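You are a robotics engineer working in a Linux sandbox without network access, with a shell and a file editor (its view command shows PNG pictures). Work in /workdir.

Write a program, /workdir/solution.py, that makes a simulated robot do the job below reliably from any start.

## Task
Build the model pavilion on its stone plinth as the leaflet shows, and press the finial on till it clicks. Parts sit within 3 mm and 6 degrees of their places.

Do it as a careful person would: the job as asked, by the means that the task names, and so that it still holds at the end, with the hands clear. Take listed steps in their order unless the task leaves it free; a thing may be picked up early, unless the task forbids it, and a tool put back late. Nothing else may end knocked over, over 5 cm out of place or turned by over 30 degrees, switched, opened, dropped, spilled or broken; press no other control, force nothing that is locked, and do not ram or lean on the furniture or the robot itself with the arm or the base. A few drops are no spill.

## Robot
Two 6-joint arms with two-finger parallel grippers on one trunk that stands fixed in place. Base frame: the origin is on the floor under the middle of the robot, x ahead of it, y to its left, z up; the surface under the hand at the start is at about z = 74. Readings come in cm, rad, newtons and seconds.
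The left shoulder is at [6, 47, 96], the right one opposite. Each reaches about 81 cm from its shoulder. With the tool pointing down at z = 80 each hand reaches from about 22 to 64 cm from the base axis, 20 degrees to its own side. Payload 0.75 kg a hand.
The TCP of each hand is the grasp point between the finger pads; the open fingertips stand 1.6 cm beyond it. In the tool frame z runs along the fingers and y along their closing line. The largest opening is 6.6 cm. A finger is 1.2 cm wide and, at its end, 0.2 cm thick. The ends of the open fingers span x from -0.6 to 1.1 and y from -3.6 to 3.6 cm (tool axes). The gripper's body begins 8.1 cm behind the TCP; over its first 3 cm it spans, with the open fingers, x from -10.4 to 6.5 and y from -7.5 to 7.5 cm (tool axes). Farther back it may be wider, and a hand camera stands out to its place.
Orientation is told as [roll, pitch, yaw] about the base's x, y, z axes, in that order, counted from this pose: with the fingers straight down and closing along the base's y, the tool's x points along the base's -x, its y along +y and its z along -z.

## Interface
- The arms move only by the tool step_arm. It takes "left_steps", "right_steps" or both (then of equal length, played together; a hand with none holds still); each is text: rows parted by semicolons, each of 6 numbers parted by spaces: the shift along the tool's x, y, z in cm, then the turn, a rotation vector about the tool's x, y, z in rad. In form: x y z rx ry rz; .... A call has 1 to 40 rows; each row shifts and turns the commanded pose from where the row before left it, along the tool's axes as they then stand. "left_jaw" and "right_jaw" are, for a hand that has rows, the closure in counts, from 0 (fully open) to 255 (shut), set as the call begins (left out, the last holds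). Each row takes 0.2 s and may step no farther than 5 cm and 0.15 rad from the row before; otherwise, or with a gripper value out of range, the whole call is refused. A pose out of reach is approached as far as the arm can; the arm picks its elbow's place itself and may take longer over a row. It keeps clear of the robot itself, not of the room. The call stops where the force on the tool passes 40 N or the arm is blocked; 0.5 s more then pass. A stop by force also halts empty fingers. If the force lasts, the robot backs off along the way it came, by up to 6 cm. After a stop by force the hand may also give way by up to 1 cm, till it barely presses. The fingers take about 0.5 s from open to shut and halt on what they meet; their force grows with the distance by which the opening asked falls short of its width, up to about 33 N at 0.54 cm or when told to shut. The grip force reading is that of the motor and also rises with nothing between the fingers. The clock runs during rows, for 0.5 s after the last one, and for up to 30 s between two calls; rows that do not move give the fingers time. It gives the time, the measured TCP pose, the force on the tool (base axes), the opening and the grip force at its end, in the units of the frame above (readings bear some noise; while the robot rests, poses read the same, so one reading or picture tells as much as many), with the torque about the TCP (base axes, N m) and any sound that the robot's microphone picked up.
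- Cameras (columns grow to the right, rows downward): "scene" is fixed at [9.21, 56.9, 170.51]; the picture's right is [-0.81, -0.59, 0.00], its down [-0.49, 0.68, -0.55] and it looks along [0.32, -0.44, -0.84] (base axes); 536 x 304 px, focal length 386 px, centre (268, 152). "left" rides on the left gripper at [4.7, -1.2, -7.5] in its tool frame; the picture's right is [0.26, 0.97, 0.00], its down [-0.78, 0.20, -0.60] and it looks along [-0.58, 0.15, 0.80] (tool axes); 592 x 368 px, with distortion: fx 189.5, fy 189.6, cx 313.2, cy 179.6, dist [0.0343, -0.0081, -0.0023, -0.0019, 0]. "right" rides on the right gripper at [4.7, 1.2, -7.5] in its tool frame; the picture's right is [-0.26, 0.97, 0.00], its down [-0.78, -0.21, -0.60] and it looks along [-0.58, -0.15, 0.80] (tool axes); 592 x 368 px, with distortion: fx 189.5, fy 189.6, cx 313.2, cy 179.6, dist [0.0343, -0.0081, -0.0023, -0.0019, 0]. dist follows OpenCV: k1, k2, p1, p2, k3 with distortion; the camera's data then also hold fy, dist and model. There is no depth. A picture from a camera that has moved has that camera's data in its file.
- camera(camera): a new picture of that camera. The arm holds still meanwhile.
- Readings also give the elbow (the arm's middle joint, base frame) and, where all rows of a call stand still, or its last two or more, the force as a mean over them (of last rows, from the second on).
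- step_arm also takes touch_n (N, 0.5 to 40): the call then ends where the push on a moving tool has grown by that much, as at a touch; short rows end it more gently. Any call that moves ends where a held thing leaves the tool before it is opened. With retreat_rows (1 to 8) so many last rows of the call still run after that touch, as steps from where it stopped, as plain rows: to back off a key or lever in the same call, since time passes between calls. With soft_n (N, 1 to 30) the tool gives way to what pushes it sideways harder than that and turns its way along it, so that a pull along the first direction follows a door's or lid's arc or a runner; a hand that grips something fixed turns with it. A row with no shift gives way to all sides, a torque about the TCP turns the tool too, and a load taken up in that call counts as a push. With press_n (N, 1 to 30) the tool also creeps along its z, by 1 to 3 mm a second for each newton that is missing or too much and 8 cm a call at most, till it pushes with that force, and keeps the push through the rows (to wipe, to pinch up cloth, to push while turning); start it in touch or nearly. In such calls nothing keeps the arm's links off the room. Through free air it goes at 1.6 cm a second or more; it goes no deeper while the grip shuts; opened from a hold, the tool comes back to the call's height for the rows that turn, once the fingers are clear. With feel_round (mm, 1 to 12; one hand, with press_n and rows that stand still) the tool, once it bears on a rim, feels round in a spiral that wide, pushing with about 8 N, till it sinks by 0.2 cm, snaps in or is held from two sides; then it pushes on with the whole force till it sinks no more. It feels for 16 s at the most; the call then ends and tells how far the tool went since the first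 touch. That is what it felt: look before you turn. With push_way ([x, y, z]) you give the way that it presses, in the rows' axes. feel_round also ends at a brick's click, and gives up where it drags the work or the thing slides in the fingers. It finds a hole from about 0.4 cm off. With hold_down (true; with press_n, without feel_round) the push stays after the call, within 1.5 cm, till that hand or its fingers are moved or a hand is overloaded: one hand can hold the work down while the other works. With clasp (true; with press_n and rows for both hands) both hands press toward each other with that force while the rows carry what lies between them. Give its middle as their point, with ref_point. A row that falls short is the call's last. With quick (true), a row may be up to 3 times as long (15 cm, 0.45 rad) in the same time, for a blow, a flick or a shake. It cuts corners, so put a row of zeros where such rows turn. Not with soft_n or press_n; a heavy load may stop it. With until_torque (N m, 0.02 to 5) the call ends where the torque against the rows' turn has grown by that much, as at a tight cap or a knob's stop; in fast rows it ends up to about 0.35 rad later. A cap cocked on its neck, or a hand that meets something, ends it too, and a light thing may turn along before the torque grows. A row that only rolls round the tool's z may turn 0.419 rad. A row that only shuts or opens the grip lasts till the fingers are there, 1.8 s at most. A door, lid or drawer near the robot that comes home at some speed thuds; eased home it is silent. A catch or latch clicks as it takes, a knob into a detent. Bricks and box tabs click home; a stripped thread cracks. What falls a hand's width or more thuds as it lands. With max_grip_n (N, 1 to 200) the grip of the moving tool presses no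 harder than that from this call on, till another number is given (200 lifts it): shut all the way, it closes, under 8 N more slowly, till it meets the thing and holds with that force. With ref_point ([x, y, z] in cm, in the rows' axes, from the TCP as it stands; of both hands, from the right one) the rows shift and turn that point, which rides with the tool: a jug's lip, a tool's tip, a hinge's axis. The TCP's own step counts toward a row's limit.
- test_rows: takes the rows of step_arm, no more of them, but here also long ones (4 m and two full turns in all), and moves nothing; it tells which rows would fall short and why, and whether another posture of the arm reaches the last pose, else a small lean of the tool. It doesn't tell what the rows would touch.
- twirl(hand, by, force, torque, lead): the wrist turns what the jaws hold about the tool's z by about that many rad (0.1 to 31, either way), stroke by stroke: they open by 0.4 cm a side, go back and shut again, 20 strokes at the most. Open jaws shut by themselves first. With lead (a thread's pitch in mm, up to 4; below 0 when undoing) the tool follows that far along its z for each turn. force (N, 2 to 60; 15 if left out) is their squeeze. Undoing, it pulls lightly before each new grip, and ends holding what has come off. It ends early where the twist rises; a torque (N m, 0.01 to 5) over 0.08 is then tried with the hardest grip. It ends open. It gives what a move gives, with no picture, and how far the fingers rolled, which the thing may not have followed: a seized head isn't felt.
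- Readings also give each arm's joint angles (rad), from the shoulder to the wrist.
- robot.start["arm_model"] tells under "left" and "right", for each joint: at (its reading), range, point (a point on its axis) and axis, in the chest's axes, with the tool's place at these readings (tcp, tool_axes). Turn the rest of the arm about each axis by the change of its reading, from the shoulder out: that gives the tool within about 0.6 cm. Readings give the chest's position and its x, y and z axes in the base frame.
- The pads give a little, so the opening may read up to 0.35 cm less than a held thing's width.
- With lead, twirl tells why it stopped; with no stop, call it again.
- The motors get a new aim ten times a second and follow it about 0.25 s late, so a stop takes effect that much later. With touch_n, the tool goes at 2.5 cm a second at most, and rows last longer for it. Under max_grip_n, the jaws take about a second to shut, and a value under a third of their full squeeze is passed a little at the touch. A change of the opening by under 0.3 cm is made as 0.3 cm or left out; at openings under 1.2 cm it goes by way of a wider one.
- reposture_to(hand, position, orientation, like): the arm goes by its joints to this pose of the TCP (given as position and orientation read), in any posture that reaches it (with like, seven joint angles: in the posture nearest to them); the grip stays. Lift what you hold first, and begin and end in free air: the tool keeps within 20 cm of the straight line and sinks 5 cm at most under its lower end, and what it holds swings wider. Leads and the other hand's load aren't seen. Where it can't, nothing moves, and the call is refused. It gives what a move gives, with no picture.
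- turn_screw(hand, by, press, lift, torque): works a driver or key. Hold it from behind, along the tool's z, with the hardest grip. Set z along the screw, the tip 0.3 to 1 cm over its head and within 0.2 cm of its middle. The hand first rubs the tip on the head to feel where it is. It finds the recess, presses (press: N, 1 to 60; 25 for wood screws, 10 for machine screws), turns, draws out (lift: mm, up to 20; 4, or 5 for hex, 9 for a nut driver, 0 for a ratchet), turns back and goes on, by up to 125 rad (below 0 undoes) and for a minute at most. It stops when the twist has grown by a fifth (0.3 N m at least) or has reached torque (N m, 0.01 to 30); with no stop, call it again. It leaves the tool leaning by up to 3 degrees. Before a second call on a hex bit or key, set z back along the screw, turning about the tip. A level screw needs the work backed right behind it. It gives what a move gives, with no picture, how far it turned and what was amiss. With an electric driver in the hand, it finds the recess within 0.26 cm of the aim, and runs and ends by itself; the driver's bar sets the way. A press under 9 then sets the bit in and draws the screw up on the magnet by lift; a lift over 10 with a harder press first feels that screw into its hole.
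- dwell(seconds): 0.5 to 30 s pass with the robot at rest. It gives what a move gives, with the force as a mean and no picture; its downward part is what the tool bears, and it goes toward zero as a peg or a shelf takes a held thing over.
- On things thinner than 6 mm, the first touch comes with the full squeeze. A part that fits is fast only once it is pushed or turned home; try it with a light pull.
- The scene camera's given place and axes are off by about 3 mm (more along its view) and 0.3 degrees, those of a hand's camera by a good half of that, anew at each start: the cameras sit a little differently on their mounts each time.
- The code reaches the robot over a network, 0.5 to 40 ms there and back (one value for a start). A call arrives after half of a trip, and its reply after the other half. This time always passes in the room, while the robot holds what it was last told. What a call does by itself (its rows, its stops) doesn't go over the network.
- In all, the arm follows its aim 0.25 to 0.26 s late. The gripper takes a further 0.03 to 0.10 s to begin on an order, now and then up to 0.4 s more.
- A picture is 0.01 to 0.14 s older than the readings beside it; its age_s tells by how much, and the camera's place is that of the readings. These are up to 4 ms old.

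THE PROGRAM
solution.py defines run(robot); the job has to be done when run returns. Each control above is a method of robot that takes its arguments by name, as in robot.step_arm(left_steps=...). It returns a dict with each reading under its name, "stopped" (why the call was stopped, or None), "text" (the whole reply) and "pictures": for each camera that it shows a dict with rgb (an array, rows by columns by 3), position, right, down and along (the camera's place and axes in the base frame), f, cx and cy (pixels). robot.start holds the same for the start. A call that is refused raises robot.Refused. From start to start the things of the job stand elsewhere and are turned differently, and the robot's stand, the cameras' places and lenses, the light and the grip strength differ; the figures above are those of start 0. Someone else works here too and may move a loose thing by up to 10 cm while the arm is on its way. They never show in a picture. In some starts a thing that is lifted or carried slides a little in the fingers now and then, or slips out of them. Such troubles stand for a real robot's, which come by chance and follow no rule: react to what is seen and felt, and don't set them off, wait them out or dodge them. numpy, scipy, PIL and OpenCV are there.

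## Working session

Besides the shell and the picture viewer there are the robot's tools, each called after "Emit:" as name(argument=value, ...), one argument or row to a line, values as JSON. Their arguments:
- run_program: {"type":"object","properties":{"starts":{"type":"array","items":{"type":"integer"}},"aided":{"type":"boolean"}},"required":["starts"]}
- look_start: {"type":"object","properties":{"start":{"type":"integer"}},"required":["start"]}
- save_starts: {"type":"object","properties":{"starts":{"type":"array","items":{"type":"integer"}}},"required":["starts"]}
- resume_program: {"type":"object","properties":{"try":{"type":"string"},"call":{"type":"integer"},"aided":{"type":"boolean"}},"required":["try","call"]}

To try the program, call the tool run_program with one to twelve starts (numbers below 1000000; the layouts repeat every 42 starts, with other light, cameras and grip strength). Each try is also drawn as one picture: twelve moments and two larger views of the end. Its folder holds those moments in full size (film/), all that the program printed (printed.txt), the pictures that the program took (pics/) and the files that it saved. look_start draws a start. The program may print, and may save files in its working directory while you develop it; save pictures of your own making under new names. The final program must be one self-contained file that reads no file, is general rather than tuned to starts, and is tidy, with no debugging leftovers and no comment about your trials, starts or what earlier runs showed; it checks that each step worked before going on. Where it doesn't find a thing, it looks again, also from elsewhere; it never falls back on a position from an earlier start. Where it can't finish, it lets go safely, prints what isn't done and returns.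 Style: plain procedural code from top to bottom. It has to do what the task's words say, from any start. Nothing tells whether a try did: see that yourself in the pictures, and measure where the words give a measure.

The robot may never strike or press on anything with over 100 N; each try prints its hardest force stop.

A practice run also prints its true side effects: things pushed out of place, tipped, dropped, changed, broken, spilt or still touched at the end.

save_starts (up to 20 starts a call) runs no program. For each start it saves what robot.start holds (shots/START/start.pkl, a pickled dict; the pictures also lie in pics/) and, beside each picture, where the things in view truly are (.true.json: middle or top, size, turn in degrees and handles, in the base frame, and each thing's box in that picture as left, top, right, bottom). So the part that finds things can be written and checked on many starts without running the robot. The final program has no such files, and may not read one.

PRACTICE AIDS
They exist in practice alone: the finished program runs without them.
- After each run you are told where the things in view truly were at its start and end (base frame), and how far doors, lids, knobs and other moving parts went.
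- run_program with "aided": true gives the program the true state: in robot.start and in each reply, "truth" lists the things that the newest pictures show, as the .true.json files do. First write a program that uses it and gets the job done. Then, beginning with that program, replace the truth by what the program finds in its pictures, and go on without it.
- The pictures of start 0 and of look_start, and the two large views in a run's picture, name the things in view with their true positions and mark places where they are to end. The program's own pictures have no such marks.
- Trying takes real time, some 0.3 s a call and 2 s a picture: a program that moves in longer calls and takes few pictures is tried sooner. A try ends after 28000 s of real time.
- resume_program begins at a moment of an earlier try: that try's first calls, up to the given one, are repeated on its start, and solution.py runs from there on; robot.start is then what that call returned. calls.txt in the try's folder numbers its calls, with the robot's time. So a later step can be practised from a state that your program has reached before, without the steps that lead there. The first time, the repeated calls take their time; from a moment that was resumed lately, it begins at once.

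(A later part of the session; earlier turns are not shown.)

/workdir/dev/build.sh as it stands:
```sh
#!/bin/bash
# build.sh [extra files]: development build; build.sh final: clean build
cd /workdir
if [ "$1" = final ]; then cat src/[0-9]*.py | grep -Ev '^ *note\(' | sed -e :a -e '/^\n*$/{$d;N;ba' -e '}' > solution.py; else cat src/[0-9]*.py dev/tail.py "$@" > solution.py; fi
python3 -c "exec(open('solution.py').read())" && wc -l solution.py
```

```bash
cd /workdir; ls; wc -l src/*; cat build.sh; cat /tmp/r.py; cat /tmp/r2.py
```

```text
dev
pics
runs
shots
solution.py
src
src_026
src_027
start0
   154 src/10_head.py
    96 src/20_solids.py
   161 src/30_parts.py
   240 src/40_vision.py
   317 src/50_motion.py
   367 src/60_search.py
   171 src/70_grasps.py
   216 src/75_handling.py
   438 src/80_steps.py
    76 src/85_job.py
   137 src/90_run.py
  2373 total
exec(open('lab.py').read())
import json
def rd(p,o):
    T=shift(np.array(p)-SHOULDER['right']); T[:3,:3]=Rotation.from_euler('xyz',o).as_matrix()*[-1,1,-1]; return T
T0=rd([47.63,-7.66,91.39],[-1.306,-0.483,2.333]); T1=rd([51.95,-6.98,94.02],[-1.464,0.89,2.777])
def cam(f):
    j=json.load(open(f[:-3]+'json')); C=shift(np.array(j['position'])-SHOULDER['right']); C[:3,:3]=np.c_[j['right'],j['down'],j['along']]; j['rgb']=cv2.imread(f)[...,::-1].copy(); return C,j
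d='/workdir/runs/048_start4003'; C=[l.split() for l in open(d+'/calls.txt')]
P=sorted((p for p in glob.glob(d+'/pics/*.png') if '/000_' not in p),key=lambda p:int(p.split('/')[-1].split('_')[0]))
CAM=dict(zip([int(c[0]) for c in C if c[3]=='camera'],P))
C0,p0=cam(CAM[895]); M=inverse(T0)@C0
J0,J1=backward(T0),backward(T1); JG=backward(cam(CAM[900])[0]@inverse(M)); print(J0,J1,JG)
w=layout(13); base=shift([51.4,1.33,74])@spin(Z,np.radians(-79.3)); w['plinth']['pose']=base
w['things']=[t for t in w['things'] if t['kind'] not in('table','railing','column','beam')]
for st in STEPS[:5]:
    for s in st: w['things'].append(dict(make_thing(s['kind'],base@s['place']),site='plinth',place=s['place']))
w['plinth'].update(site='plinth',place=UPRIGHT)
arm=w['arms']['right']; arm.update(errors=np.zeros(18),joints=J0,width=6.6,held=None,lens=lens(p0),drift=np.eye(4))
pav=on_site(w,'plinth'); best=None
for k in range(25):
    v=view_from(w,arm,J0)|colours_in(p0); first=v['pose']
    st=np.r_[np.zeros(6),np.random.default_rng(k).normal(0,.8,6)]
    fit([v],[(pav,0.001*ON_TABLE)],w['things'],(16,12,9,6,4,3,2),[1,1,1,.06,.06,.06],st)
    g,c=tally([v],pav,w['things'])
    if not best or g/c>best[0]: best=g/c,v['pose']
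print(best[0],difference(best[1],first)); arm['drift']=best[1]@inverse(first)
print('start room',arm_room(arm,J0[None],pav),'straight to stop',arm_room(arm,np.linspace(J0,J1,8),pav))
way=route(w,arm,JG); print(way); path=path_through(way); print(len(path)); print(np.c_[path,tool_pose(arm,path)[:,:3,3],arm_room(arm,path,pav)][:22:2])
exec(open('/tmp/r.py').read().split("w=layout(13)")[0])
ML=np.eye(4); ML[:3,3]=[4.7,-1.2,-7.5]; R=np.c_[[0.2588,0.9659,0],[-0.775,0.2077,-0.597],[-0.5767,0.1545,0.802]]; ML[:3,:3]=Rotation.from_matrix(R).as_matrix()
print(M)
F=np.diag([1,-1,1,1.]); ML=F@M@np.diag([-1,1,1,1.]); print(ML)
arms={h:{'hand':h,'errors':np.zeros(18),'drift':np.eye(4),'held':None,'width':6.6,'joints':DRAWN_IN} for h in HANDS}
w={'arms':arms,'things':[],'lost':[],'random':np.random.default_rng(0)}
def V(n):
    h='left' if 'left' in CAM[n] else 'right'; Cn,p=cam(CAM[n]); a=arms[h]; a['lens']=lens(p); a['joints']=backward(Cn@inverse(M if h=='right' else ML)); arms[OTHER[h]]['joints']=DRAWN_IN
    return view_from(w,a,a['joints'])|colours_in(p)
N=sorted(CAM); it=iter([N[10:15],N[15:20]])
overview=lambda w,o:[V(n) for n in N[:10]]
views_around=lambda *a:[V(n) for n in next(it)]
park=lambda *a:0
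_pi=plinth_in
def plinth_in(v,g):
    r=_pi(v,g); print(v['hand'][0],round(r[1],2),end=' '); return r
print(survey(w,0)); print(arms['right']['errors']); print([V(n)['joints'][3].round(2) for n in N[10:15]])
base=shift([51.4,1.33,74])@spin(Z,np.radians(-79.3)); print(w['plinth']['pose'][:3,3]); w['plinth']['pose']=base
w['things']=[t for t in w['things'] if t['kind'] not in('table','railing','column','beam')]
for st in STEPS[:5]:
    for s in st: w['things'].append(dict(make_thing(s['kind'],base@s['place']),site='plinth',place=s['place']))
pav=on_site(w,'plinth'); arm=arms['right']
for n in 889,892,895:
    best=None; arm['drift']=np.eye(4)
    for k in range(12):
        v=V(n); first=v['pose']
        fit([v],[(pav,0.001*ON_TABLE)],w['things'],(16,12,9,6,4,3,2),[.5,.5,.5,.03,.03,.03],np.r_[np.zeros(6),np.random.default_rng(k).normal(0,.8,6)])
        g,c=tally([v],pav,w['things'])
        if not best or g/c>best[0]: best=g/c,v['pose']
    r0=arm_room(arm,arm['joints'][None],pav); arm['drift']=best[1]@inverse(first)
    print(n,arm['joints'],best[0],difference(best[1],first),r0,arm_room(arm,arm['joints'][None],pav))
c,r=hand_balls(6.6); g=gaps(carry(tool_pose(arm),c),pav)-r; i=g.argsort()[:4]; print(np.c_[c[i],carry(tool_pose(arm),c)[i],r[i],g[i]])
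pickle.dump((arm['errors'],arm['drift']),open('/tmp/e4003.pkl','wb'))cat: build.sh: No such file or directory
```

```bash
cd /workdir; cat src/50_motion*
```

```text
# ---------------------------------------------------------------- moving

LOWEST = np.array([-1.9, -1.5, 0.5, -2.85, 0.3, -2.9])
HIGHEST = np.array([1.9, 1.19, 2.9, 2.85, 2.1, 2.9])
EASY_MARGIN = np.array([0.3, 0.3, 0.7, 1.0, 0.4, 0.5])
DRAWN_IN = np.array([0.0, -0.35, 1.75, 0.0, 1.45, 0.0])
USUAL_LAG = np.array([0.005, 0.012, 0.009, 0.0025, 0.0025, 0.006])
STIFFNESS = np.array([43, 265, 227, 78, 37, 10.4]) * 100  # N cm / rad
SCATTER = np.array([0.001, 0.0017, 0.0025, 0.001, 0.0015, 0.001])


class Slipped(Exception):
    """A part has left the fingers."""


def strain(joints, grace=0.0):
    """How near postures are to the joints' limits; infinite where they are beyond them by more than grace."""
    margin = np.minimum(joints - LOWEST, HIGHEST - joints) / EASY_MARGIN
    return np.where(margin.min(-1) < -grace, np.inf, (np.maximum(1 - margin, 0) ** 2).sum(-1))


def other_arm(world, arm):
    return world['arms'][OTHER[arm['hand']]]


def surroundings(world, arm):
    """All that an arm and what it holds may meet."""
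    return [ROOM] + without(world['things'], arm['held']) + arm_things(other_arm(world, arm))


def hand_room(tools, opening, things, far=5.0):
    centres, radii = hand_balls(opening)
    return np.minimum((gaps(carry(tools, centres), things, far + radii) - radii).min(-1), far)


def arm_room(arm, joints, things, far=5.0):
    """The least gap between things and an arm with its load, for a stack of postures."""
    tools = tool_pose(arm, joints)
    forearm = carry(elbow_pose(arm, joints), np.outer([10, 18, 25], Z))
    room = np.minimum(hand_room(tools, arm['width'], things, far), gaps(forearm, things, far + 4).min(-1) - 4)
    if arm['held']:
        room = np.minimum(room, gaps(carry(tools @ arm['grip'], arm['held']['shape']['probes']), things, far).min(-1))
    return room


def take_readings(world, reply):
    """Notes where the arms and the parts in their hands are, and whether such a part is heard to click."""
    for hand, arm in world['arms'].items():
        pose = shift(reply[hand + '_position'] - SHOULDER[hand])
        pose[:3, :3] = Rotation.from_euler('xyz', reply[hand + '_orientation']).as_matrix() * [-1, 1, -1]
        arm.update(joints=backward(pose), width=reply[hand + '_width'], angles=reply[hand + '_joint angles'],
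                   force=length(reply[hand + '_ft_force']))
        if arm['held']:
            arm['held']['pose'] = tool_pose(arm) @ arm['grip']
            if re.search('heard.*(click|snap)', reply['text']):
                arm['held']['clicked'] = True


def lose(world, part):
    """Notes that a part is not where it was thought to be."""
    world['things'] = without(world['things'], part)
    world['lost'] = without(world['lost'], part) + [part]
    if part.get('site') == 'rack':
        del part['site']
    for arm in world['arms'].values():
        if arm['held'] is part:
            arm['held'] = None
            raise Slipped


def play(world, arm, poses, still=0, opening=None):
    """Sends an arm's command through poses, told relative to its shoulder; tells whether all rows ran."""
    hand, poses = arm['hand'], list(poses) or [arm['command']]
    poses += poses[-1:] * still
    jaw = {} if opening is None else {hand + '_jaw': int(np.clip(255 * (1 - opening / WIDE_OPEN), 0, 255))}
    for first in range(0, len(poses), 40):
        rows, before = [], dict(arm)
        for pose in poses[first:first + 40]:
            step = difference(inverse(arm['command']) @ pose, np.eye(4))
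            step /= max(1, length(step[:3]) / 4.9, length(step[3:]) / 0.148)
            row = np.r_[step[:3].round(2), step[3:].round(3)]
            arm['command'] = arm['command'] @ nudged(np.eye(4), row)
            rows.append(' '.join(f'{value:.3f}' for value in row))
        reply = world['robot'].step_arm(**{hand + '_steps': '; '.join(rows)}, **jaw)
        take_readings(world, reply)
        halted = reply['stopped'] or 'approached as far as' in reply['text']
        if halted:
            arm['command'], arm['sag'] = forward(arm['joints']), usual_sag(arm['joints'])
        for holder in world['arms'].values():
            if holder['held'] and holder['width'] < 0.15:
                lose(world, holder['held'])
        if halted:
            return False
        learn_friction(arm, before)
    return True


def learn_friction(arm, before):
    """Learns from a move how far the command must lead each joint: by sag, and by lag either way to move it."""
    step = difference(arm['command'], before['command'])
    upset = 4 * (length(step[3:]) > 0.004) + 0.5 * length(step[:3]) + 10 * length(step[3:])
    doubt = arm['doubt'] + SCATTER[:, None, None] ** 2 * np.diag([upset, 0.02 * upset])
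    lead, moved = backward(arm['command']) - arm['joints'] - arm['sag'], arm['joints'] - before['joints']
    sure = np.delete(np.not_equal(arm['angles'], before['angles']), 2) & (np.abs(moved) > 0.7 * SCATTER)
    way = np.where(sure, np.sign(moved), np.sign(lead) * (np.abs(lead) > arm['lag']))
    rows = np.c_[np.abs(way), way]
    spread = np.einsum('jab,jb->ja', doubt, rows)
    gain = spread / ((spread * rows).sum(1) + SCATTER ** 2)[:, None]
    surprise = lead + way * (SCATTER * ~sure - arm['lag'])
    arm.update(sag=arm['sag'] + gain[:, 0] * surprise, doubt=doubt - gain[:, :, None] * spread[:, None],
               lag=np.clip(arm['lag'] + gain[:, 1] * surprise, 0.5 * USUAL_LAG, 1.8 * USUAL_LAG))


def friction_of(arm):
    """What has been learnt of an arm's joints, to be put back after moves that would teach it wrongly."""
    return {name: arm[name] for name in ('sag', 'lag', 'doubt')}


def usual_sag(joints):
    """How far the command has to lead the joints to bear the arm's weight."""
    return np.array([0, -0.009 * (np.sin(joints[1] + ELBOW_OFFSET) + np.sin(joints[1] + joints[2])), -0.005, 0, 0, 0])


def anchor(world, arm):
    """Tells the robot the commanded pose outright, since rows only add to it."""
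    pose = shift(SHOULDER[arm['hand']]) @ arm['command']
    orientation = Rotation.from_matrix(pose[:3, :3] * [-1, 1, -1]).as_euler('xyz')
    try:
        take_readings(world, world['robot'].reposture_to(hand=arm['hand'], position=pose[:3, 3].tolist(),
                                                         orientation=orientation.tolist(), like=arm['angles']))
    except world['robot'].Refused:
        pass


def path_through(postures, pace=1.0):
    """Postures along straight lines between these, spaced so that each makes one row, and closer at both ends."""
    fine = np.vstack([np.linspace(a, b, 30) for a, b in zip(postures, postures[1:])])
    tools = forward(fine)
    turns = Rotation.from_matrix(tools[:, :3, :3])
    rows = np.max([length(np.diff(tools[:, :3, 3], axis=0)) / 4, (turns[1:] * turns[:-1].inv()).magnitude() / 0.135,
                   np.abs(np.diff(fine, axis=0)).max(1) / 0.16], 0)
    done = np.r_[0, np.cumsum(rows + 1e-9)]
    count = int(done[-1] / pace) + 4
    paces = np.minimum(np.minimum(np.arange(count), np.arange(count)[::-1]) + 1, 3)
    marks = done[-1] * np.cumsum(paces) / paces.sum()
    return np.stack([np.interp(marks, done, joint) for joint in fine.T], 1)


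def retreats(arm, joints):
    """Postures ever farther out of the way: first higher up, then drawn in."""
    raised = joints_for(arm, shift(np.outer([4, 9, 15], Z)) @ tool_pose(arm, joints))
    drawn = joints + np.outer([0.12, 0.25, 0.4, 0.65, 1], (DRAWN_IN - joints) * [0, 1, 1, 0, 0, 0])
    easy = (strain(raised) < strain(joints) + 1) & (np.abs(raised - joints).max(1) < 1)
    return np.vstack([joints, np.where(easy[:, None], raised, drawn[:3]), drawn[3:]])


def route(world, arm, goal):
    """Postures on a way to goal that goes as far out of the way as needed; None if no way has room enough.

    Where none of the plain ways has all the room that is wanted, the best one is bent at random to gain more.
    """
    things, ends = surroundings(world, arm), np.array([arm['joints'], goal])
    end_room, end_places = arm_room(arm, ends, things, 3), tool_pose(arm, ends)[:, :3, 3]

    def lack(postures):
        path = path_through(postures, 0.5)
        away = length(tool_pose(arm, path)[:, None, :3, 3] - end_places)
        wanted = np.minimum(2.9, (end_room - 0.3 + 0.15 * away).min(1))
        return np.linalg.norm(np.maximum(wanted - arm_room(arm, path, things, 3), 0) / np.maximum(wanted, 1), 6)

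    leaving, arriving, best, least = retreats(arm, ends[0]), retreats(arm, goal), None, np.inf
    plain = sorted(itertools.product(range(len(leaving)), repeat=2), key=length)
    for count in range(len(plain) + 250):
        if count < len(plain):
            way = np.r_[np.linspace(ends[0], leaving[plain[count][0]], 3),
                        np.linspace(arriving[plain[count][1]], goal, 3)]
        else:
            way, k = best.copy(), 1 + count % 4
            way[k] = np.clip(way[k] + world['random'].normal(0, 0.07 * np.repeat([1, 3], 3)), LOWEST, HIGHEST)
        if (lacking := lack(way)) < least - 0.005:
            best, least = way, lacking
        if least < 0.001 * (count + 1):
            break
    return best if least < 0.7 else None


def travel(world, arm, goal, opening=None, alone=True):
    """Moves an arm by its joints to a posture; if it is to be alone, the other arm, if empty, first makes way."""
    if alone and not other_arm(world, arm)['held']:
        park(world, other_arm(world, arm))
    postures = route(world, arm, goal)
    if postures is None:
        return False
    anchor(world, arm)
    arm['drift'] = np.eye(4)
    lag = np.clip((goal - path_through(postures)[-3]) / 0.01, -1, 1) * arm['lag']
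    commands = [backward(arm['command'])] + [joints + usual_sag(joints) + lag for joints in postures[1:]]
    friction = friction_of(arm)
    if not play(world, arm, forward(path_through(commands)), 2, opening):
        return False
    arm.update(friction, sag=usual_sag(goal) + 0.7 * (goal - arm['joints']))
    return True


def glide(world, arm, goal, tolerance=0.5, opening=None):
    """Moves a tool straight to a pose, and corrects it unless it is held up; tells whether it got there."""
    friction = friction_of(arm)
    for _ in range(6):
        here = tool_pose(arm)
        step = difference(goal, here)
        count = int(max(length(step[:3]) / 0.6, length(step[3:]) / 0.05)) + 1
        path = joints_for(arm, np.array([nudged(here, step * (k + 1) / count) for k in range(count)]))
        lead = arm['sag'] + np.clip((path[-1] - arm['joints']) / 0.002, -1, 1) * arm['lag']
        if not play(world, arm, forward(path + lead), 1, opening):
            return False
        miss = length(difference(goal, tool_pose(arm)) * [1, 1, 1, 5, 5, 5])
        if miss < tolerance:
            break
        if arm['force'] > 24 or length((forward(arm['joints'] + arm['sag']) - forward(arm['joints']))[:3, 3]) > 3.5:
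            ease_off(world, arm, friction)
            break
    return miss < tolerance + 0.2


def joint_effects(arm, frame):
    """For each joint: the step that a frame riding on the tool makes as it turns."""
    here, *moved = tool_pose(arm, arm['joints'] + 1e-4 * np.eye(7, 6, -1)) @ frame
    return np.array([difference(pose, here) for pose in moved]) / 1e-4


def poise(world, arm, frame, step, weights):
    """Moves a frame by a small step with the wrist alone, and leaves the other joints slack, ready to go down."""
    effects = joint_effects(arm, frame)[3:] @ weights
    turns = np.r_[0, 0, 0, np.linalg.solve(effects @ effects.T + 4 * np.eye(3), effects @ (step @ weights))]
    ways = np.clip(turns / 0.003, -1, 1) + [0, 0.6, 0.2, 0, 0, 0]
    return play(world, arm, [forward(arm['joints'] + turns + arm['sag'] + ways * arm['lag'])])


def creep(world, arm, frame, step, weights):
    """Moves a frame by a small step, as nearly as a mere shift of the command can.

    A turn of the command scatters far more than a shift. So the shift is chosen whose outcome,
    with each joint's friction and scatter, comes nearest to the step by these weights.
    """
    draws = world['random'].normal(size=(10, 1, 6)) * 1.3 * SCATTER
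    best, effects = arm['command'], joint_effects(arm, frame)
    for reach in 0.5, 0.2, 0.07:
        commands = shift(world['random'].uniform(-reach, reach, (600, 3))) @ best
        leads = backward(commands) - arm['joints'] - arm['sag'] + np.r_[draws, -draws]
        misses = ((leads - np.clip(leads, -arm['lag'], arm['lag'])) @ effects - step) @ weights
        best = commands[(length(misses.mean(0)) ** 2 + 0.2 * misses[..., :2].var(0).sum(1)).argmin()]
    return play(world, arm, [best])


def ease_off(world, arm, friction, rows=1):
    """Takes the load off an arm that may have touched something, and puts back what was known of its friction."""
    arm.update(friction)
    slack = arm['joints'] + arm['sag']
    play(world, arm, forward(np.linspace(backward(arm['command']), slack, rows + 1)[1:]))


def shove(world, arm, frame, shifts, forces):
    """Moves a frame riding on the tool through these shifts from where it is, bearing on with these forces."""
    friction, effects = friction_of(arm), joint_effects(arm, frame)
    turns = shifts @ inverse(effects)[:3]
    leads = turns + np.clip(turns / 0.002, -1, 1) * arm['lag'] + forces @ effects[:, :3].T / STIFFNESS
    play(world, arm, forward(arm['joints'] + arm['sag'] + leads), 1)
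    ease_off(world, arm, friction)


def bear_on(world, arm, frame, way, distance):
    """Forces a frame on the tool one way, ever harder, till it has gone that far, strays or a held part clicks."""
    friction, start = friction_of(arm), tool_pose(arm) @ frame
    force, gone, trim = 4, 0.0, np.zeros(6)
    while force < 38 and gone < distance and 'clicked' not in (arm['held'] or ()):
        astray, effects = difference(shift(gone * way) @ start, tool_pose(arm) @ frame), joint_effects(arm, frame)
        turns = astray @ inverse(effects)
        trim += 0.5 * turns
        lead = friction['sag'] + turns + trim + force * effects[:, :3] @ way / STIFFNESS
        if length(astray[:3]) > 0.8 or not play(world, arm, [forward(arm['joints'] + lead)], 1):
            break
        before, gone = gone, (tool_pose(arm) @ frame - start)[:3, 3] @ way
        note('  press', force, gone, astray * [10, 10, 10, 1000, 1000, 1000])
        force += 3 * (gone - before < 0.25)
    ease_off(world, arm, friction, 5)


def park(world, arm):
    if np.abs(arm['joints'] - DRAWN_IN).max() > 0.1:
        travel(world, arm, DRAWN_IN, alone=False)


def view_from(world, arm, joints):
    """What is known of a hand camera's view before its picture is taken."""
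    view = dict(arm['lens'], pose=tool_pose(arm, joints) @ camera_mount(arm['hand'], arm['errors']))
    return dict(view, hand=arm['hand'], joints=joints, blind=silhouette(view, arm_things(arm, joints)[:2]),
                blockers=arm_things(other_arm(world, arm)))


def look(world, arm):
    picture = world['robot'].camera(camera=arm['hand'])['pictures'][arm['hand']]
    return view_from(world, arm, arm['joints']) | colours_in(picture)


def vantages(world, arm, target, near, far, things):
    """Postures, clear of things, from which a hand's camera sees target at a distance between near and far."""
    draw = world['random'].uniform([-2, 0, -2.2, -0.5, -0.6, near], [2, 1.6, 2.2, 0.5, -0.35, far], (1200, 6))
    heading, tilt, twist, across, down, distance = draw.T
    toward = target - SHOULDER[arm['hand']]
    tools = spin(Z, np.arctan2(toward[1], toward[0]) + heading) @ spin(Y, np.pi - tilt) @ spin(Z, twist)
    rays = unit(np.c_[across, down, np.ones(len(draw))]) * distance[:, None]
    tools[:, :3, 3] = target - carry(tools @ CAMERA_MOUNT[arm['hand']], rays[:, None])[:, 0]
    joints = joints_for(arm, tools[(tools @ CAMERA_MOUNT[arm['hand']])[:, 2, 3] - target[2] > 0.35 * distance])
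    joints = joints[strain(joints) < 1.2]
    return joints[arm_room(arm, joints, things, 3) > 2.5]
```

```bash
cd /workdir; cat src/60_search*; cat src/85_job* src/90_run*
```

```text
# ---------------------------------------------------------------- finding things

CELL = 0.5
WORKTOP = np.array([[14, -72, TABLE_Z + 0.25], [92, 68, TABLE_Z + 8]])
ERROR_SPREAD = np.repeat([0.03, 0.03, 0.17, 0.003, 0.5, 0.01], 3)
VIEW_SLACK = np.repeat([0.08, 0.003], 3)
ON_TABLE = np.diag([1, 1, 0, 0, 0, 0.15])
TUMBLED = np.diag([0.7, 0.7, 0.7, 0.2, 0.2, 0.2])
YAWS = spin(Z, np.radians(np.arange(0, 360, 7.5)))
SHOWS_TOO = {'red': ('railing', 'column', 'lantern', 'large roof', 'small roof'),
             'green': ('beam', 'large roof', 'small roof'), 'yellow': ('large roof', 'small roof', 'finial'),
             'stone': ('plinth', 'table', 'lantern'), 'gold': ('beam', 'large roof', 'small roof')}


def colour_volume(views, bounds, masked=(), known=()):
    """How much of each colour the views show at a grid of points, beside masked things and before known ones."""
    axes = [np.arange(low, high, CELL) for low, high in bounds.T]
    total = np.zeros((len(views[0]['maps']), *map(len, axes)), np.float32)
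    weights = np.full_like(total[0], 0.8 if known else 0.1)
    for view in views:
        view = dict(view, blind=view['blind'] | silhouette(view, masked))
        shadowed = dict(view, blind=silhouette(view, known))
        for level, z in enumerate(axes[2]):
            sheet = np.stack(np.meshgrid(*axes[:2], z, indexing='ij'), -1)[:, :, 0]
            pixels, shown = in_sight(view, sheet)
            if known:
                doubtful = shown & ~in_sight(shadowed, sheet)[1]
                shown[doubtful] = first_hits(view['pose'][:3, 3], sheet[doubtful], known)[0] > 1
            weight = shown * 1500 / ((sheet - view['pose'][:3, 3]) ** 2 + 100).sum(-1)
            total[..., level] += np.stack([sample(colour_map, pixels) for colour_map in view['maps']]) * weight
            weights[..., level] += weight
    return {'values': total / weights, 'low': bounds[0]}


def stands_clear(kind, pose, known, overlap):
    """Whether no more of a thing than the share overlap lies within known things."""
    room = gaps(carry(pose, np.vstack([SHAPES[kind]['middle'], SHAPES[kind]['probes']])), known)
    return room[0] > 0.7 - overlap and (room < 0).mean() < overlap


def main_colour(kind):
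    return [body['colour'] for body in SHAPES[kind]['solids'] if body['colour'] != 'tan'][-1]


def depth_in(kind, points):
    """How far points lie within the part of a kind that has its main colour."""
    return -np.min([body_gaps(body, points) for body in SHAPES[kind]['solids']
                    if body['colour'] == main_colour(kind)], 0)


def colour_marks(kind, rest):
    """The points that should and should not have a kind's main colour when it lies on the table in this pose."""
    corners = carry(rest, SHAPES[kind]['points'])
    cloud = np.random.default_rng(0).uniform(corners.min(0), np.minimum(corners.max(0), TABLE_Z + 7), (2000, 3))
    within = cloud[depth_in(kind, carry(inverse(rest), cloud)) > 0.1][:80]
    if kind == 'leaflet':
        in_front = np.array([[x, 2 if abs(x) > 22 else -3, 0.3] for x in np.arange(-27, 28, 1.5)])
        return carry(inverse(rest), within), in_front
    footprint = ConvexHull((corners[:, None, :2] + circle(1.1, 8)).reshape(-1, 2))
    border = footprint.points[np.r_[footprint.vertices, footprint.vertices[0]]]
    way = np.r_[0, np.cumsum(length(np.diff(border, axis=0)))]
    beside = np.stack([np.interp(np.linspace(0, way[-1], 36), way, axis) for axis in border.T], 1)
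    return carry(inverse(rest), within), carry(inverse(rest), at_height(beside, within[:, 2].mean()))


def likeliest(volume, kind, seeds, trials):
    """Poses, the best first, that match the colours: each trial, a pose with its marks, is tried at each seed cell."""
    values = volume['values'][COLOURS.index(main_colour(kind))]
    strides = np.array(values.strides) // values.itemsize

    def colour_at(pose, points):
        offsets = (carry(pose, points) / CELL).round().astype(int) @ strides
        return values.take((seeds @ strides)[:, None] + offsets, mode='clip').mean(1)

    scores = np.array([colour_at(pose, within) - 0.8 * colour_at(pose, beside) for pose, within, beside in trials])
    which, score = scores.argmax(0), scores.max(0)
    while score.max(initial=0) > 0.1:
        best = score.argmax()
        yield shift(volume['low'] + seeds[best] * CELL) @ trials[which[best]][0]
        score[length(seeds - seeds[best]) * CELL < (0.8 if seeds[:, 2].any() else 2)] = 0


def proposals(volume, kind, turns, known, count):
    """The poses on the table, clear of known things, in which a kind best matches the colours."""
    side = int(SHAPES[kind]['radius']) + 1
    from_above = volume['values'][COLOURS.index(main_colour(kind)), :, :, :8].max(2)
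    seeds = np.argwhere(cv2.blur(from_above, (side, side))[..., None] > 0.08)
    trials = []
    for rest in rests(kind, turns):
        marks = colour_marks(kind, rest)
        trials += [(shift(-volume['low'] * Z) @ yaw @ rest, *marks)
                   for yaw in YAWS if kind != 'leaflet' or yaw[0, 1] > 0.7]
    poses = likeliest(volume, kind, seeds[(seeds % (3 if kind == 'leaflet' else 1) == 0).all(1)], trials)
    return list(itertools.islice((pose for pose in poses if stands_clear(kind, pose, known, 0.1)), count))


def tumbled_proposals(volume, kind, known, count):
    """The poses, at any height and turned any way, in which a kind best matches the colours."""
    middle, radius = SHAPES[kind]['middle'], SHAPES[kind]['radius']
    cloud = middle + np.random.default_rng(0).uniform(-1, 1, (40000, 3)) * (radius + 1)
    depth = depth_in(kind, cloud)
    marks = cloud[depth > 0.1][:70], cloud[np.abs(depth + 0.8) < 0.2][:70]
    blurred = uniform_filter(volume['values'][COLOURS.index(main_colour(kind))] ** 2, 3 + 2 * int(radius / 3))
    seeds = np.transpose(np.unravel_index(blurred.argsort(None)[-500:], blurred.shape))
    turns = random_turns(5000, np.random.default_rng(0)) @ shift(-middle)
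    poses = likeliest(volume, kind, seeds, [(turn, *marks) for turn in turns])
    return list(itertools.islice((pose for pose in poses if stands_clear(kind, pose, known + [ROOM], 0.55)), count))


def shaded_proposals(views, plinth, count):
    """The poses on the plinth in which the model's table, of the same stone, best follows changes of shade."""
    upright, lying, overturned = rests('table', RESTING['table'])
    poses = shift(plinth['pose'][:3, 3] + (2.4 - TABLE_Z) * Z) @ [upright, overturned, *YAWS[::2] @ lying]
    offsets = at_height(np.mgrid[-8:8:0.35, -8:8:0.35].reshape(2, -1).T, 0) @ plinth['pose'][:3, :3].T
    scores = np.zeros((len(poses), len(offsets)))
    for view in nearest_views(views, plinth, 6):
        shade = cv2.GaussianBlur(np.log(view['light'].sum(2, np.float32) + 650), (0, 0), 1.2)
        slopes = np.uint8(255 * ramp(np.dstack(np.gradient(shade)[::-1]), -0.3, 0.3))
        for pose, score in zip(poses, scores):
            edges = outline(view, table := make_thing('table', pose), [table])
            if len(edges['points']):
                pixels, shown = in_sight(view, edges['points'] + offsets[:, None])
                slope = sample(slopes, pixels) - 0.5
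                across, whole = dot(slope, edges['normals']) ** 2, dot(slope, slope)
                score += (shown * (2 * across - whole) / (whole + 0.003)).mean(1)
    return [shift(offsets[scores[k].argmax()]) @ poses[k] for k in np.argsort(-scores.max(1))[:count]]


def nearest_views(views, thing, count=4):
    def worth(view):
        shown = in_sight(view, carry(thing['pose'], thing['shape']['probes']))[1].mean()
        return shown / length(middle_of(thing) - view['pose'][:3, 3])
    return [dict(view) for view in sorted(views, key=worth, reverse=True)[:count]]


def look_alikes(kind, pose):
    """The poses in which a kind looks nearly as it does in this one, and lies as low."""
    poses = pose @ LOOK_ALIKES.get(kind, [UPRIGHT])
    lowest = carry(poses, SHAPES[kind]['points'])[..., 2].min(1)
    return shift(np.outer(lowest[0] - lowest, Z)) @ poses


def blocked_view(views, thing, known):
    """How much of a thing's colour the views show where its openings should be."""
    kind, pose = thing['kind'], thing['pose']
    points, sides = carry(pose, OPENINGS[kind][:, 0]), OPENINGS[kind][:, 1] @ pose[:3, :3].T
    total, weights = 0.5e-6, 1e-6
    for view in views:
        eye = view['pose'][:3, 3]
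        pixels, shown = in_sight(view, points)
        shown &= first_hits(eye, points, known + view['blockers'])[0] > 1
        shown &= np.isinf(first_hits(eye, points - 0.2 * pose[:3, 2], [thing] * (kind == 'beam'))[0])
        weight = shown * (np.maximum(dot(eye - points, sides), 0) / length(eye - points) ** 2) ** 2
        total += sample(view['maps'][COLOURS.index(main_colour(kind))], pixels[None])[0] @ weight
        weights += weight.sum()
    return total / weights


def fitted(views, kind, pose, known, slack):
    """A thing fitted from this pose, the share of it that agrees with the views, and its merit among look-alikes."""
    thing = make_thing(kind, pose)
    near = nearest_views(views, thing)
    fit(near, [([thing], slack)], known + [thing], (24, 24, 16, 11) * ('roof' in kind) + (7, 5, 3, 2), VIEW_SLACK)
    good, count = tally(near, [thing], known + [thing])
    share, merit = good / max(count, 12), 2 * good - count
    if kind in OPENINGS:
        likely = 0.09 * pose[2, 2] + (0.1 if slack is TUMBLED else 0.25) * pose[2, 2] ** 2
        merit = 0.5 * share + likely - blocked_view(views, thing, known)
    return thing, share, merit


def best_match(views, kind, poses, known, astray):
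    """Fits a kind from each of these poses; gives the thing that agrees best with the views, and how well.

    A thing that has gone astray may lie any way up, and on other things.
    """
    best = None, 0.0
    for pose in poses:
        if astray:
            pose = fitted(views, kind, pose, known, TUMBLED)[0]['pose']
        alikes = look_alikes(kind, pose) if astray or kind in ('plinth', 'beam', 'finial') else [pose]
        thing, share, _ = max((fitted(views, kind, alike, known, TUMBLED if astray else ON_TABLE) for alike in alikes),
                              key=lambda trial: trial[2])
        if share > best[1] and stands_clear(kind, thing['pose'], known + [ROOM] * astray, 0.55 if astray else 0.1):
            best = thing, share
        if best[1] > (0.75 if astray else 0.6):
            break
    return best


def calibrate(world, views, things, slack, view_slack):
    """Fits the errors of both arms, so that their readings tell where the views were truly taken."""
    _, information = fit(views, [([thing], slack) for thing in things], world['things'], (4, 3, 2), view_slack)
    count = 6 * len(things)
    scale = np.tile(view_slack, len(views))
    prior = np.r_[np.ones(count), np.full(len(scale), 1e-3)]
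    doubt = inverse(information + np.diag(prior))
    view_doubt = 4 * doubt[count:, count:] * np.outer(scale, scale) + np.diag(np.tile(VIEW_SLACK / 4, len(views)) ** 2)
    weight = np.linalg.cholesky(inverse(view_doubt)).T

    def view_steps(scaled):
        errors = dict(zip(HANDS, scaled.reshape(2, -1) * ERROR_SPREAD))
        return np.concatenate([difference(camera_pose(view['hand'], errors[view['hand']], view['joints']), view['pose'])
                               for view in views])

    start = np.concatenate([world['arms'][hand]['errors'] / ERROR_SPREAD for hand in HANDS])
    best = least_squares(lambda scaled: np.r_[scaled, weight @ view_steps(scaled)], start, method='lm', ftol=1e-4).x
    for hand, scaled in zip(HANDS, best.reshape(2, -1)):
        world['arms'][hand]['errors'] = scaled * ERROR_SPREAD
    steps = view_steps(best)
    for view, step in zip(views, steps.reshape(-1, 6)):
        view['pose'] = nudged(view['pose'], step)
    following = doubt[:count, count:] @ np.linalg.solve(doubt[count:, count:], steps / scale)
    for thing, step in zip(things, following.reshape(-1, 6)):
        thing['pose'] = nudged(thing['pose'], slack @ step)


def plinth_in(view, guess):
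    """The plinth as one view shows it, whatever is amiss with the view's pose, and how well it agrees."""
    best = None, 0.0
    if in_sight(view, carry(guess, SHAPES['plinth']['probes']))[1].mean() < 0.5:
        return best
    for pose in proposals(colour_volume([view], around(guess[:3, 3], 22, 2.6)), 'plinth', [UPRIGHT], [], 3) + [guess]:
        plinth = make_thing('plinth', max(pose @ LOOK_ALIKES['plinth'], key=lambda each: each[:3, 0] @ guess[:3, 0]))
        fit([view], [([plinth], np.diag([2, 2, 2, 0.06, 0.06, 0.15]))], [plinth], (16, 12, 9, 6, 4, 3, 2), np.zeros(6))
        share = agreement([view], plinth, [plinth], least=200)
        if share > best[1]:
            best = plinth, share
        if share > 0.8:
            break
    return best


def around(place, reach, height):
    """The bounds of the space over the table near a place."""
    return np.c_[np.clip([place[:2] - reach, place[:2] + reach], *WORKTOP[:, :2]), WORKTOP[0, 2] + [0, height]]


def overview(world, offset):
    """Views from high up over the whole table."""
    views = []
    for hand, arm in world['arms'].items():
        if arm['held']:
            continue
        for heading, reach, tilt, twist in ((-0.1, 38, 0, -1.4), (0.4, 43, 0, -0.9), (0.8, 48, 0.05, -0.8),
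                                            (0.55, 50, 0.1, 0.4), (0.75, 36, -0.1, 0.8)):
            joints = backward(spin(Z, -SIDE[hand] * (heading + offset)) @ shift([reach, 0, 9])
                              @ spin(Y, np.pi - tilt) @ spin(Z, -SIDE[hand] * twist))
            if travel(world, arm, joints, WIDE_OPEN):
                views.append(look(world, arm))
    return views


def views_around(world, arm, target, count, near, far):
    """Views of a place from postures that differ as much as may be."""
    postures = vantages(world, arm, target, near, far, [ROOM] + world['things'])
    chosen = [arm['joints']]
    for _ in range(min(count, len(postures))):
        apart = length((postures[:, None] - chosen) * [4, 2, 1.5, 1, 1, 0.6]).min(1)
        chosen.append(postures[apart.argmax()])
    return [look(world, arm) for joints in sorted(chosen[1:], key=lambda joints: joints[5])
            if travel(world, arm, joints, WIDE_OPEN)]


def calibrate_on_plinth(world, views):
    """Finds the plinth and calibrates both arms on views of it, which are added to views."""
    volume = colour_volume(views, WORKTOP)
    world['things'] = [make_thing('unseen', np.eye(4))]
    world['things'] += [make_thing('leaflet', pose) for pose in proposals(volume, 'leaflet', [UPRIGHT], [], 1)]
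    for pose in proposals(volume, 'plinth', [UPRIGHT], [], 4):
        plinth, share = max((plinth_in(view, guess) for view in nearest_views(views, make_thing('plinth', pose), 2)
                             for guess in pose @ LOOK_ALIKES['plinth']), key=lambda sighting: sighting[1])
        if share > 0.7:
            break
    else:
        return None
    plinth['pose'] = shift([*plinth['pose'][:2, 3], TABLE_Z]) @ spin(Z, yaw_of(plinth['pose']))
    for hand in HANDS[::-1]:
        park(world, world['arms'][OTHER[hand]])
        views += views_around(world, world['arms'][hand], middle_of(plinth), 5, 22, 34)
    sound = []
    for view in views:
        seen, share = plinth_in(view, plinth['pose'])
        if share > 0.72:
            view['pose'] = plinth['pose'] @ inverse(seen['pose']) @ view['pose']
            sound.append(view)
    if min(sum(view['hand'] == hand for view in sound) for hand in HANDS) < 4:
        return None
    world['things'] = [plinth]
    for _ in range(2):
        calibrate(world, sound, [plinth], 2 * ON_TABLE, 10 * VIEW_SLACK)
    for view in views:
        view['pose'] = camera_pose(view['hand'], world['arms'][view['hand']]['errors'], view['joints'])
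    return plinth if min(agreement([view], plinth, [plinth]) for view in sound) > 0.5 else None


def survey(world, offset):
    """Calibrates the arms and finds the things on the table; tells whether the calibration is sound."""
    for arm in world['arms'].values():
        arm['errors'] = np.zeros(len(ERROR_SPREAD))
    views = overview(world, offset)
    plinth = world['plinth'] = calibrate_on_plinth(world, views)
    if plinth is None:
        return False
    plinth.update(site='plinth', place=UPRIGHT, seen=UPRIGHT)
    volume = colour_volume(views, WORKTOP)
    things, world['lost'] = world['things'], []
    for kind in ('leaflet', 'rackful', 'large roof', 'small roof', 'lantern', 'table', *['beam'] * 4, 'finial'):
        if kind == 'finial':
            volume = colour_volume(views, WORKTOP, things)
        poses = proposals(volume, kind, RESTING[kind][:2 if kind == 'finial' else 1], things, 4)
        thing, share = best_match(views, kind, poses, things, False)
        if share < (0.01 if kind == 'leaflet' else 0.3):
            if kind in ('leaflet', 'rackful'):
                return False
            world['lost'].append(make_thing(kind, poses[0] if poses else plinth['pose']))
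        elif kind == 'rackful':
            things += [dict(make_thing(name, thing['pose'] @ place), site='rack', place=place)
                       for name, place in [('rack', UPRIGHT)] + IN_RACK]
        else:
            things.append(thing)
    calibrate(world, views, [thing for thing in things if thing['kind'] not in ('leaflet', 'rack')],
              0.3 * ON_TABLE, 3 * VIEW_SLACK)
    world['front'] = min(carry(thing['pose'], thing['shape']['points'])[:, 0].min() for thing in things)
    return True


def find_in(views, lost, known, reach):
    """The thing within reach of where a lost one was last that is most like it, and how well it agrees."""
    kind, last = lost['kind'], middle_of(lost)
    masked = [thing for thing in known if thing['kind'] in ('leaflet', *SHOWS_TOO[main_colour(kind)])]
    height = max(10, last[2] - TABLE_Z + 3) if reach < 20 else 8
    volume = colour_volume(views, around(last, reach, height), masked, known)
    poses = [lost['pose']] + proposals(volume, kind, RESTING[kind], known, 3)
    if kind == 'table':
        poses += [pose for base in known if base['kind'] == 'plinth' for pose in shaded_proposals(views, base, 4)]
    if kind == 'plinth':
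        return best_match(views, kind, poses, known, False)
    return best_match(views, kind, poses + tumbled_proposals(volume, kind, known, 6), known, True)


def close_views(world, place, near, far):
    """Views of a place by each hand that is free."""
    return [view for arm in world['arms'].values() if not arm['held']
            for view in views_around(world, arm, place, 3, near, far)]


def seek(world, lost):
    """Looks for a lost thing, first near where it was last and then all over the table; tells whether it is found."""
    known = world['things']
    views = close_views(world, (middle_of(lost) + TABLE_Z * Z) * [1, 1, 0.5], 22, 32)
    thing, share = find_in(views, lost, known, 18) if views else (None, 0)
    if share < 0.5:
        views += overview(world, world['random'].uniform(-0.1, 0.15))
        thing, share = find_in(views, lost, known, 200)
    if thing:
        world['things'] = known + [thing]
        views += close_views(world, middle_of(thing), 14, 21)
        thing, share = find_in(nearest_views(views, thing, 8), thing, known, 12)
    world['things'] = known
    if share < 0.42:
        return False
    lost.update(pose=thing['pose'], confirmed=length(middle_of(thing) - middle_of(lost)) < 0.7)
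    world['lost'], world['things'] = without(world['lost'], lost), known + [lost]
    return True


# ---------------------------------------------------------------- the job

ROUNDS = 9


def move_on(world, arm, slot, plan):
    """Takes a held part one stage nearer its slot: into it, to the other hand, or to a stop on the table.

    Each of these costs the more the more often it has been tried with this grip.
    """
    part, grasp = arm['held'], inverse(arm['grip'])
    kind, things = part['kind'], [ROOM] + without(world['things'], part)
    stops = (plan['stops'][:, None] @ symmetries(kind)).reshape(-1, 4, 4)
    options = (place_costs(arm, kind, goal_of(world, slot), grasp[None], things, GRACE)[:, 0],
               meeting_costs(kind, grasp) + plan['onward'][OTHER[arm['hand']]],
               hold_costs(arm, kind, stops, grasp, things, GRACE) + np.repeat(plan['stop costs'], PINCHES[kind][1]))
    placing, passing, stopping = (costs + tried * world['random'].uniform(0.5, 0.9, costs.shape)
                                  for costs, tried in zip(options, arm['tried']))
    least = [costs.min(initial=np.inf) for costs in (placing, passing, stopping)]
    choice = np.argmin(least)
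    arm['tried'][choice] += 1
    note('  move_on', np.array(least))
    if np.isinf(least[choice]) or arm['tried'].sum() > 5 or without(in_the_way(world, slot), part):
        set_aside(world, arm)
    elif choice == 0:
        seat(world, arm, dict(slot, place=slot['place'] @ symmetries(kind)[placing.argmin()]))
    elif choice == 1:
        hand_over(world, arm, passing)
    else:
        put_down(world, arm, stops[stopping.argmin()])


def loose_parts(world, kind):
    """The parts of a kind that are still to be placed; any that lie on the pavilion have to go first."""
    parts = [thing for thing in world['things'] if thing['kind'] == kind and thing.get('site') != 'plinth']
    to_plinth = inverse(world['plinth']['pose'])
    return [part for part in parts if np.abs((to_plinth @ part['pose'])[:2, 3]).max() < 8.2] or parts


def in_the_way(world, slot):
    """The loose parts of its kind that lie in or across a slot, the topmost first."""
    probes = carry(goal_of(world, slot), SHAPES[slot['kind']]['probes'])
    return sorted((part for part in loose_parts(world, slot['kind']) if gaps(probes, [part]).min() < 0.6),
                  key=lambda part: -part['pose'][2, 3])


def fill(world, slot, attempt):
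    """Gets a part into a slot, going on from whatever has become of it; tells whether one sits there."""
    kind, place, plan = slot['kind'], slot['place'], None
    for count in range(2 * ROUNDS):
        with contextlib.suppress(Slipped):
            for thing in world['lost']:
                if thing['kind'] in (kind, 'plinth') and not (seek(world, thing) or seek(world, thing)):
                    return False
            holders, parts = [arm for arm in world['arms'].values() if arm['held']], loose_parts(world, kind)
            for part in parts:
                if not holders and is_home(world, slot, part):
                    part.update(site='plinth', place=place, seen=place, pose=world['plinth']['pose'] @ place)
                    return True
            if holders and plan:
                move_on(world, holders[0], slot, plan)
            elif holders:
                set_aside(world, holders[0])
            elif count >= ROUNDS:
                break
            elif not any(nudge(world, part, slot) for part in parts):
                choice = in_the_way(world, slot)[:1] or parts
                plan = plan_for(world, choice, goal_of(world, slot), 0.2 * count + attempt)
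                if np.isfinite(plan['cost']):
                    pick_up(world, plan)
                elif not rake(world, plan['part']):
                    lose(world, plan['part'])
                    break
    return False


def open_slots(world, steps):
    """The slots of these steps that are still to be filled, in the leaflet's order and the far ones of each first."""
    base = world['plinth']['pose']
    shoulder = min(SHOULDER.values(), key=lambda point: length(point - base[:3, 3]))
    return [slot for step in steps
            for slot in sorted(step, key=lambda slot: -length((base @ slot['place'])[:3, 3] - shoulder))
            if not any(np.allclose(thing['place'], slot['place']) for thing in on_site(world, 'plinth'))]


def effort(world, pose):
    """What the whole job would cost, were the plinth in this pose."""
    plinth, total = dict(world['plinth'], pose=pose), 0
    world = dict(world, plinth=plinth, things=[plinth] + without(world['things'], world['plinth']))
    for slot in open_slots(world, STEPS):
        goal, parts = pose @ slot['place'], loose_parts(world, slot['kind'])
        if parts:
            plan = plan_for(world, parts, goal, 0)
            total += min(plan['cost'], 20)
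            world['things'] = without(world['things'], plan['part'])
        world['things'].append(dict(make_thing(slot['kind'], goal), site='plinth', place=slot['place']))
    return total


def draw_nearer(world):
    """Draws the plinth a little toward the robot, if that brings its slots within much easier reach."""
    plinth, wanted = world['plinth'], -3.5 * X
    if effort(world, plinth['pose']) < effort(world, shift(wanted) @ plinth['pose']) + 6:
        return
    for hand in HANDS * 2:
        way = unit((SHOULDER[hand] - plinth['pose'][:3, 3]) * [1, 1, 0])
        if wanted @ way > 0.8 and (among(plinth, world['things']) or seek(world, plinth)):
            wanted = wanted - pull_plinth(world, world['arms'][hand], way, wanted @ way)


def look_over(world, kinds):
    """Measures the pavilion from all sides, and parts of these kinds more freely; gives those not seen in their places.

    Once covered, beams and lantern show poorly, and are told by the roofs that rest on them.
    """
    base, parts = world['plinth'], on_site(world, 'plinth')[1:]
    if not parts:
        return []
    views, amiss = close_views(world, (middle_of(base) + middle_of(parts[-1])) / 2, 20, 28), []
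    fit(views, site_groups(world, 'plinth'), world['things'], NEAR_SPANS[2:], 4 * VIEW_SLACK)

    def share_of(part):
        good, count = tally(views, [part], world['things'])
        return (good + 10) / (count + 10)

    for part in parts:
        fresh, share, pose = part['kind'] in kinds, share_of(part), part['pose']
        if fresh:
            fit(views, [([part], LET_GO)], world['things'], NEAR_SPANS[1:], np.zeros(6))
            if share_of(part) < share + 0.05:
                part['pose'] = pose
        offset = inverse(base['pose']) @ part['pose'] - part['place']
        if part['kind'] not in ('table', 'railing'):
            part['seen'] = part['place'] + offset
        lift = np.abs(carry(offset, part['shape']['points'])[:, 2]).max() * fresh
        note('  inspect', part['kind'], share, 10 * offset[:3, 3], 10 * lift)
        showing = fresh or part['kind'] not in ('beam', 'lantern')
        if showing and (share < 0.3 or max(length(offset[:3, 3]), lift) > HOME):
            amiss.append(part)
    return amiss


def reopen(world, part):
    """Frees a seated part's slot again, and the slots over it, if a closer search shows where the part is."""
    lose(world, part)
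    if seek(world, part):
        for thing in on_site(world, 'plinth'):
            if thing is part or thing['place'][2, 3] > part['place'][2, 3] + 1:
                del thing['site']
    else:
        world['lost'], world['things'] = without(world['lost'], part), world['things'] + [part]


def make_world(robot):
    arms = {hand: {'hand': hand, 'errors': np.zeros(18), 'drift': np.eye(4), 'sag': np.zeros(6), 'held': None,
                   'lag': USUAL_LAG, 'doubt': (0.3 * USUAL_LAG[:, None, None]) ** 2 * np.eye(2),
                   'grip': None, 'lens': lens(robot.start['pictures'][hand])} for hand in HANDS}
    world = {'robot': robot, 'arms': arms, 'things': [], 'lost': [], 'random': np.random.default_rng(0)}
    take_readings(world, robot.start)
    for arm in arms.values():
        arm['command'] = forward(arm['joints'])
    return world


def build(world):
    """Builds as far as it can; gives what is not seen in place.

    A storey is looked over when it is done, and when one of its parts will not go in.
    """
    for thing in world['lost']:
        seek(world, thing)
    draw_nearer(world)
    for steps in STEPS[:3], STEPS[3:5], *([step] for step in STEPS[5:]):
        kinds, repairs = [step[0]['kind'] for step in steps], 0
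        for attempt in range(6):
            all(fill(world, slot, attempt) for slot in open_slots(world, steps))
            amiss = look_over(world, kinds)
            faulty = [part for part in amiss if part['kind'] in kinds and repairs < 2]
            repairs += bool(faulty)
            for part in faulty:
                reopen(world, part)
            if not open_slots(world, steps):
                break
        else:
            return amiss + open_slots(world, STEPS)
    return amiss


def withdraw(world):
    """Empties the hands and takes them clear of the work."""
    for arm in world['arms'].values():
        if arm['held']:
            with contextlib.suppress(Slipped):
                set_aside(world, arm)
    for arm in world['arms'].values():
        with contextlib.suppress(Slipped):
            park(world, arm)


def run(robot):
    world = make_world(robot)
    try:
        if any(survey(world, offset) for offset in (0, 0.15, -0.12)):
            left = [each['kind'] for each in build(world)]
            print('Not done. Not seen in place: ' + ', '.join(left) if left else 'The pavilion is built.')
        else:
            print('Not done: the plinth, the leaflet or the rack was not found, so nothing has been built.')
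    except (robot.Refused, Slipped, ValueError, IndexError) as error:
        seated, wanted = len(on_site(world, 'plinth')[1:]), sum(map(len, STEPS))
        print(f'Not done: the work broke off ({error!r}) with {seated} of {wanted} parts in place.')
    withdraw(world)
```

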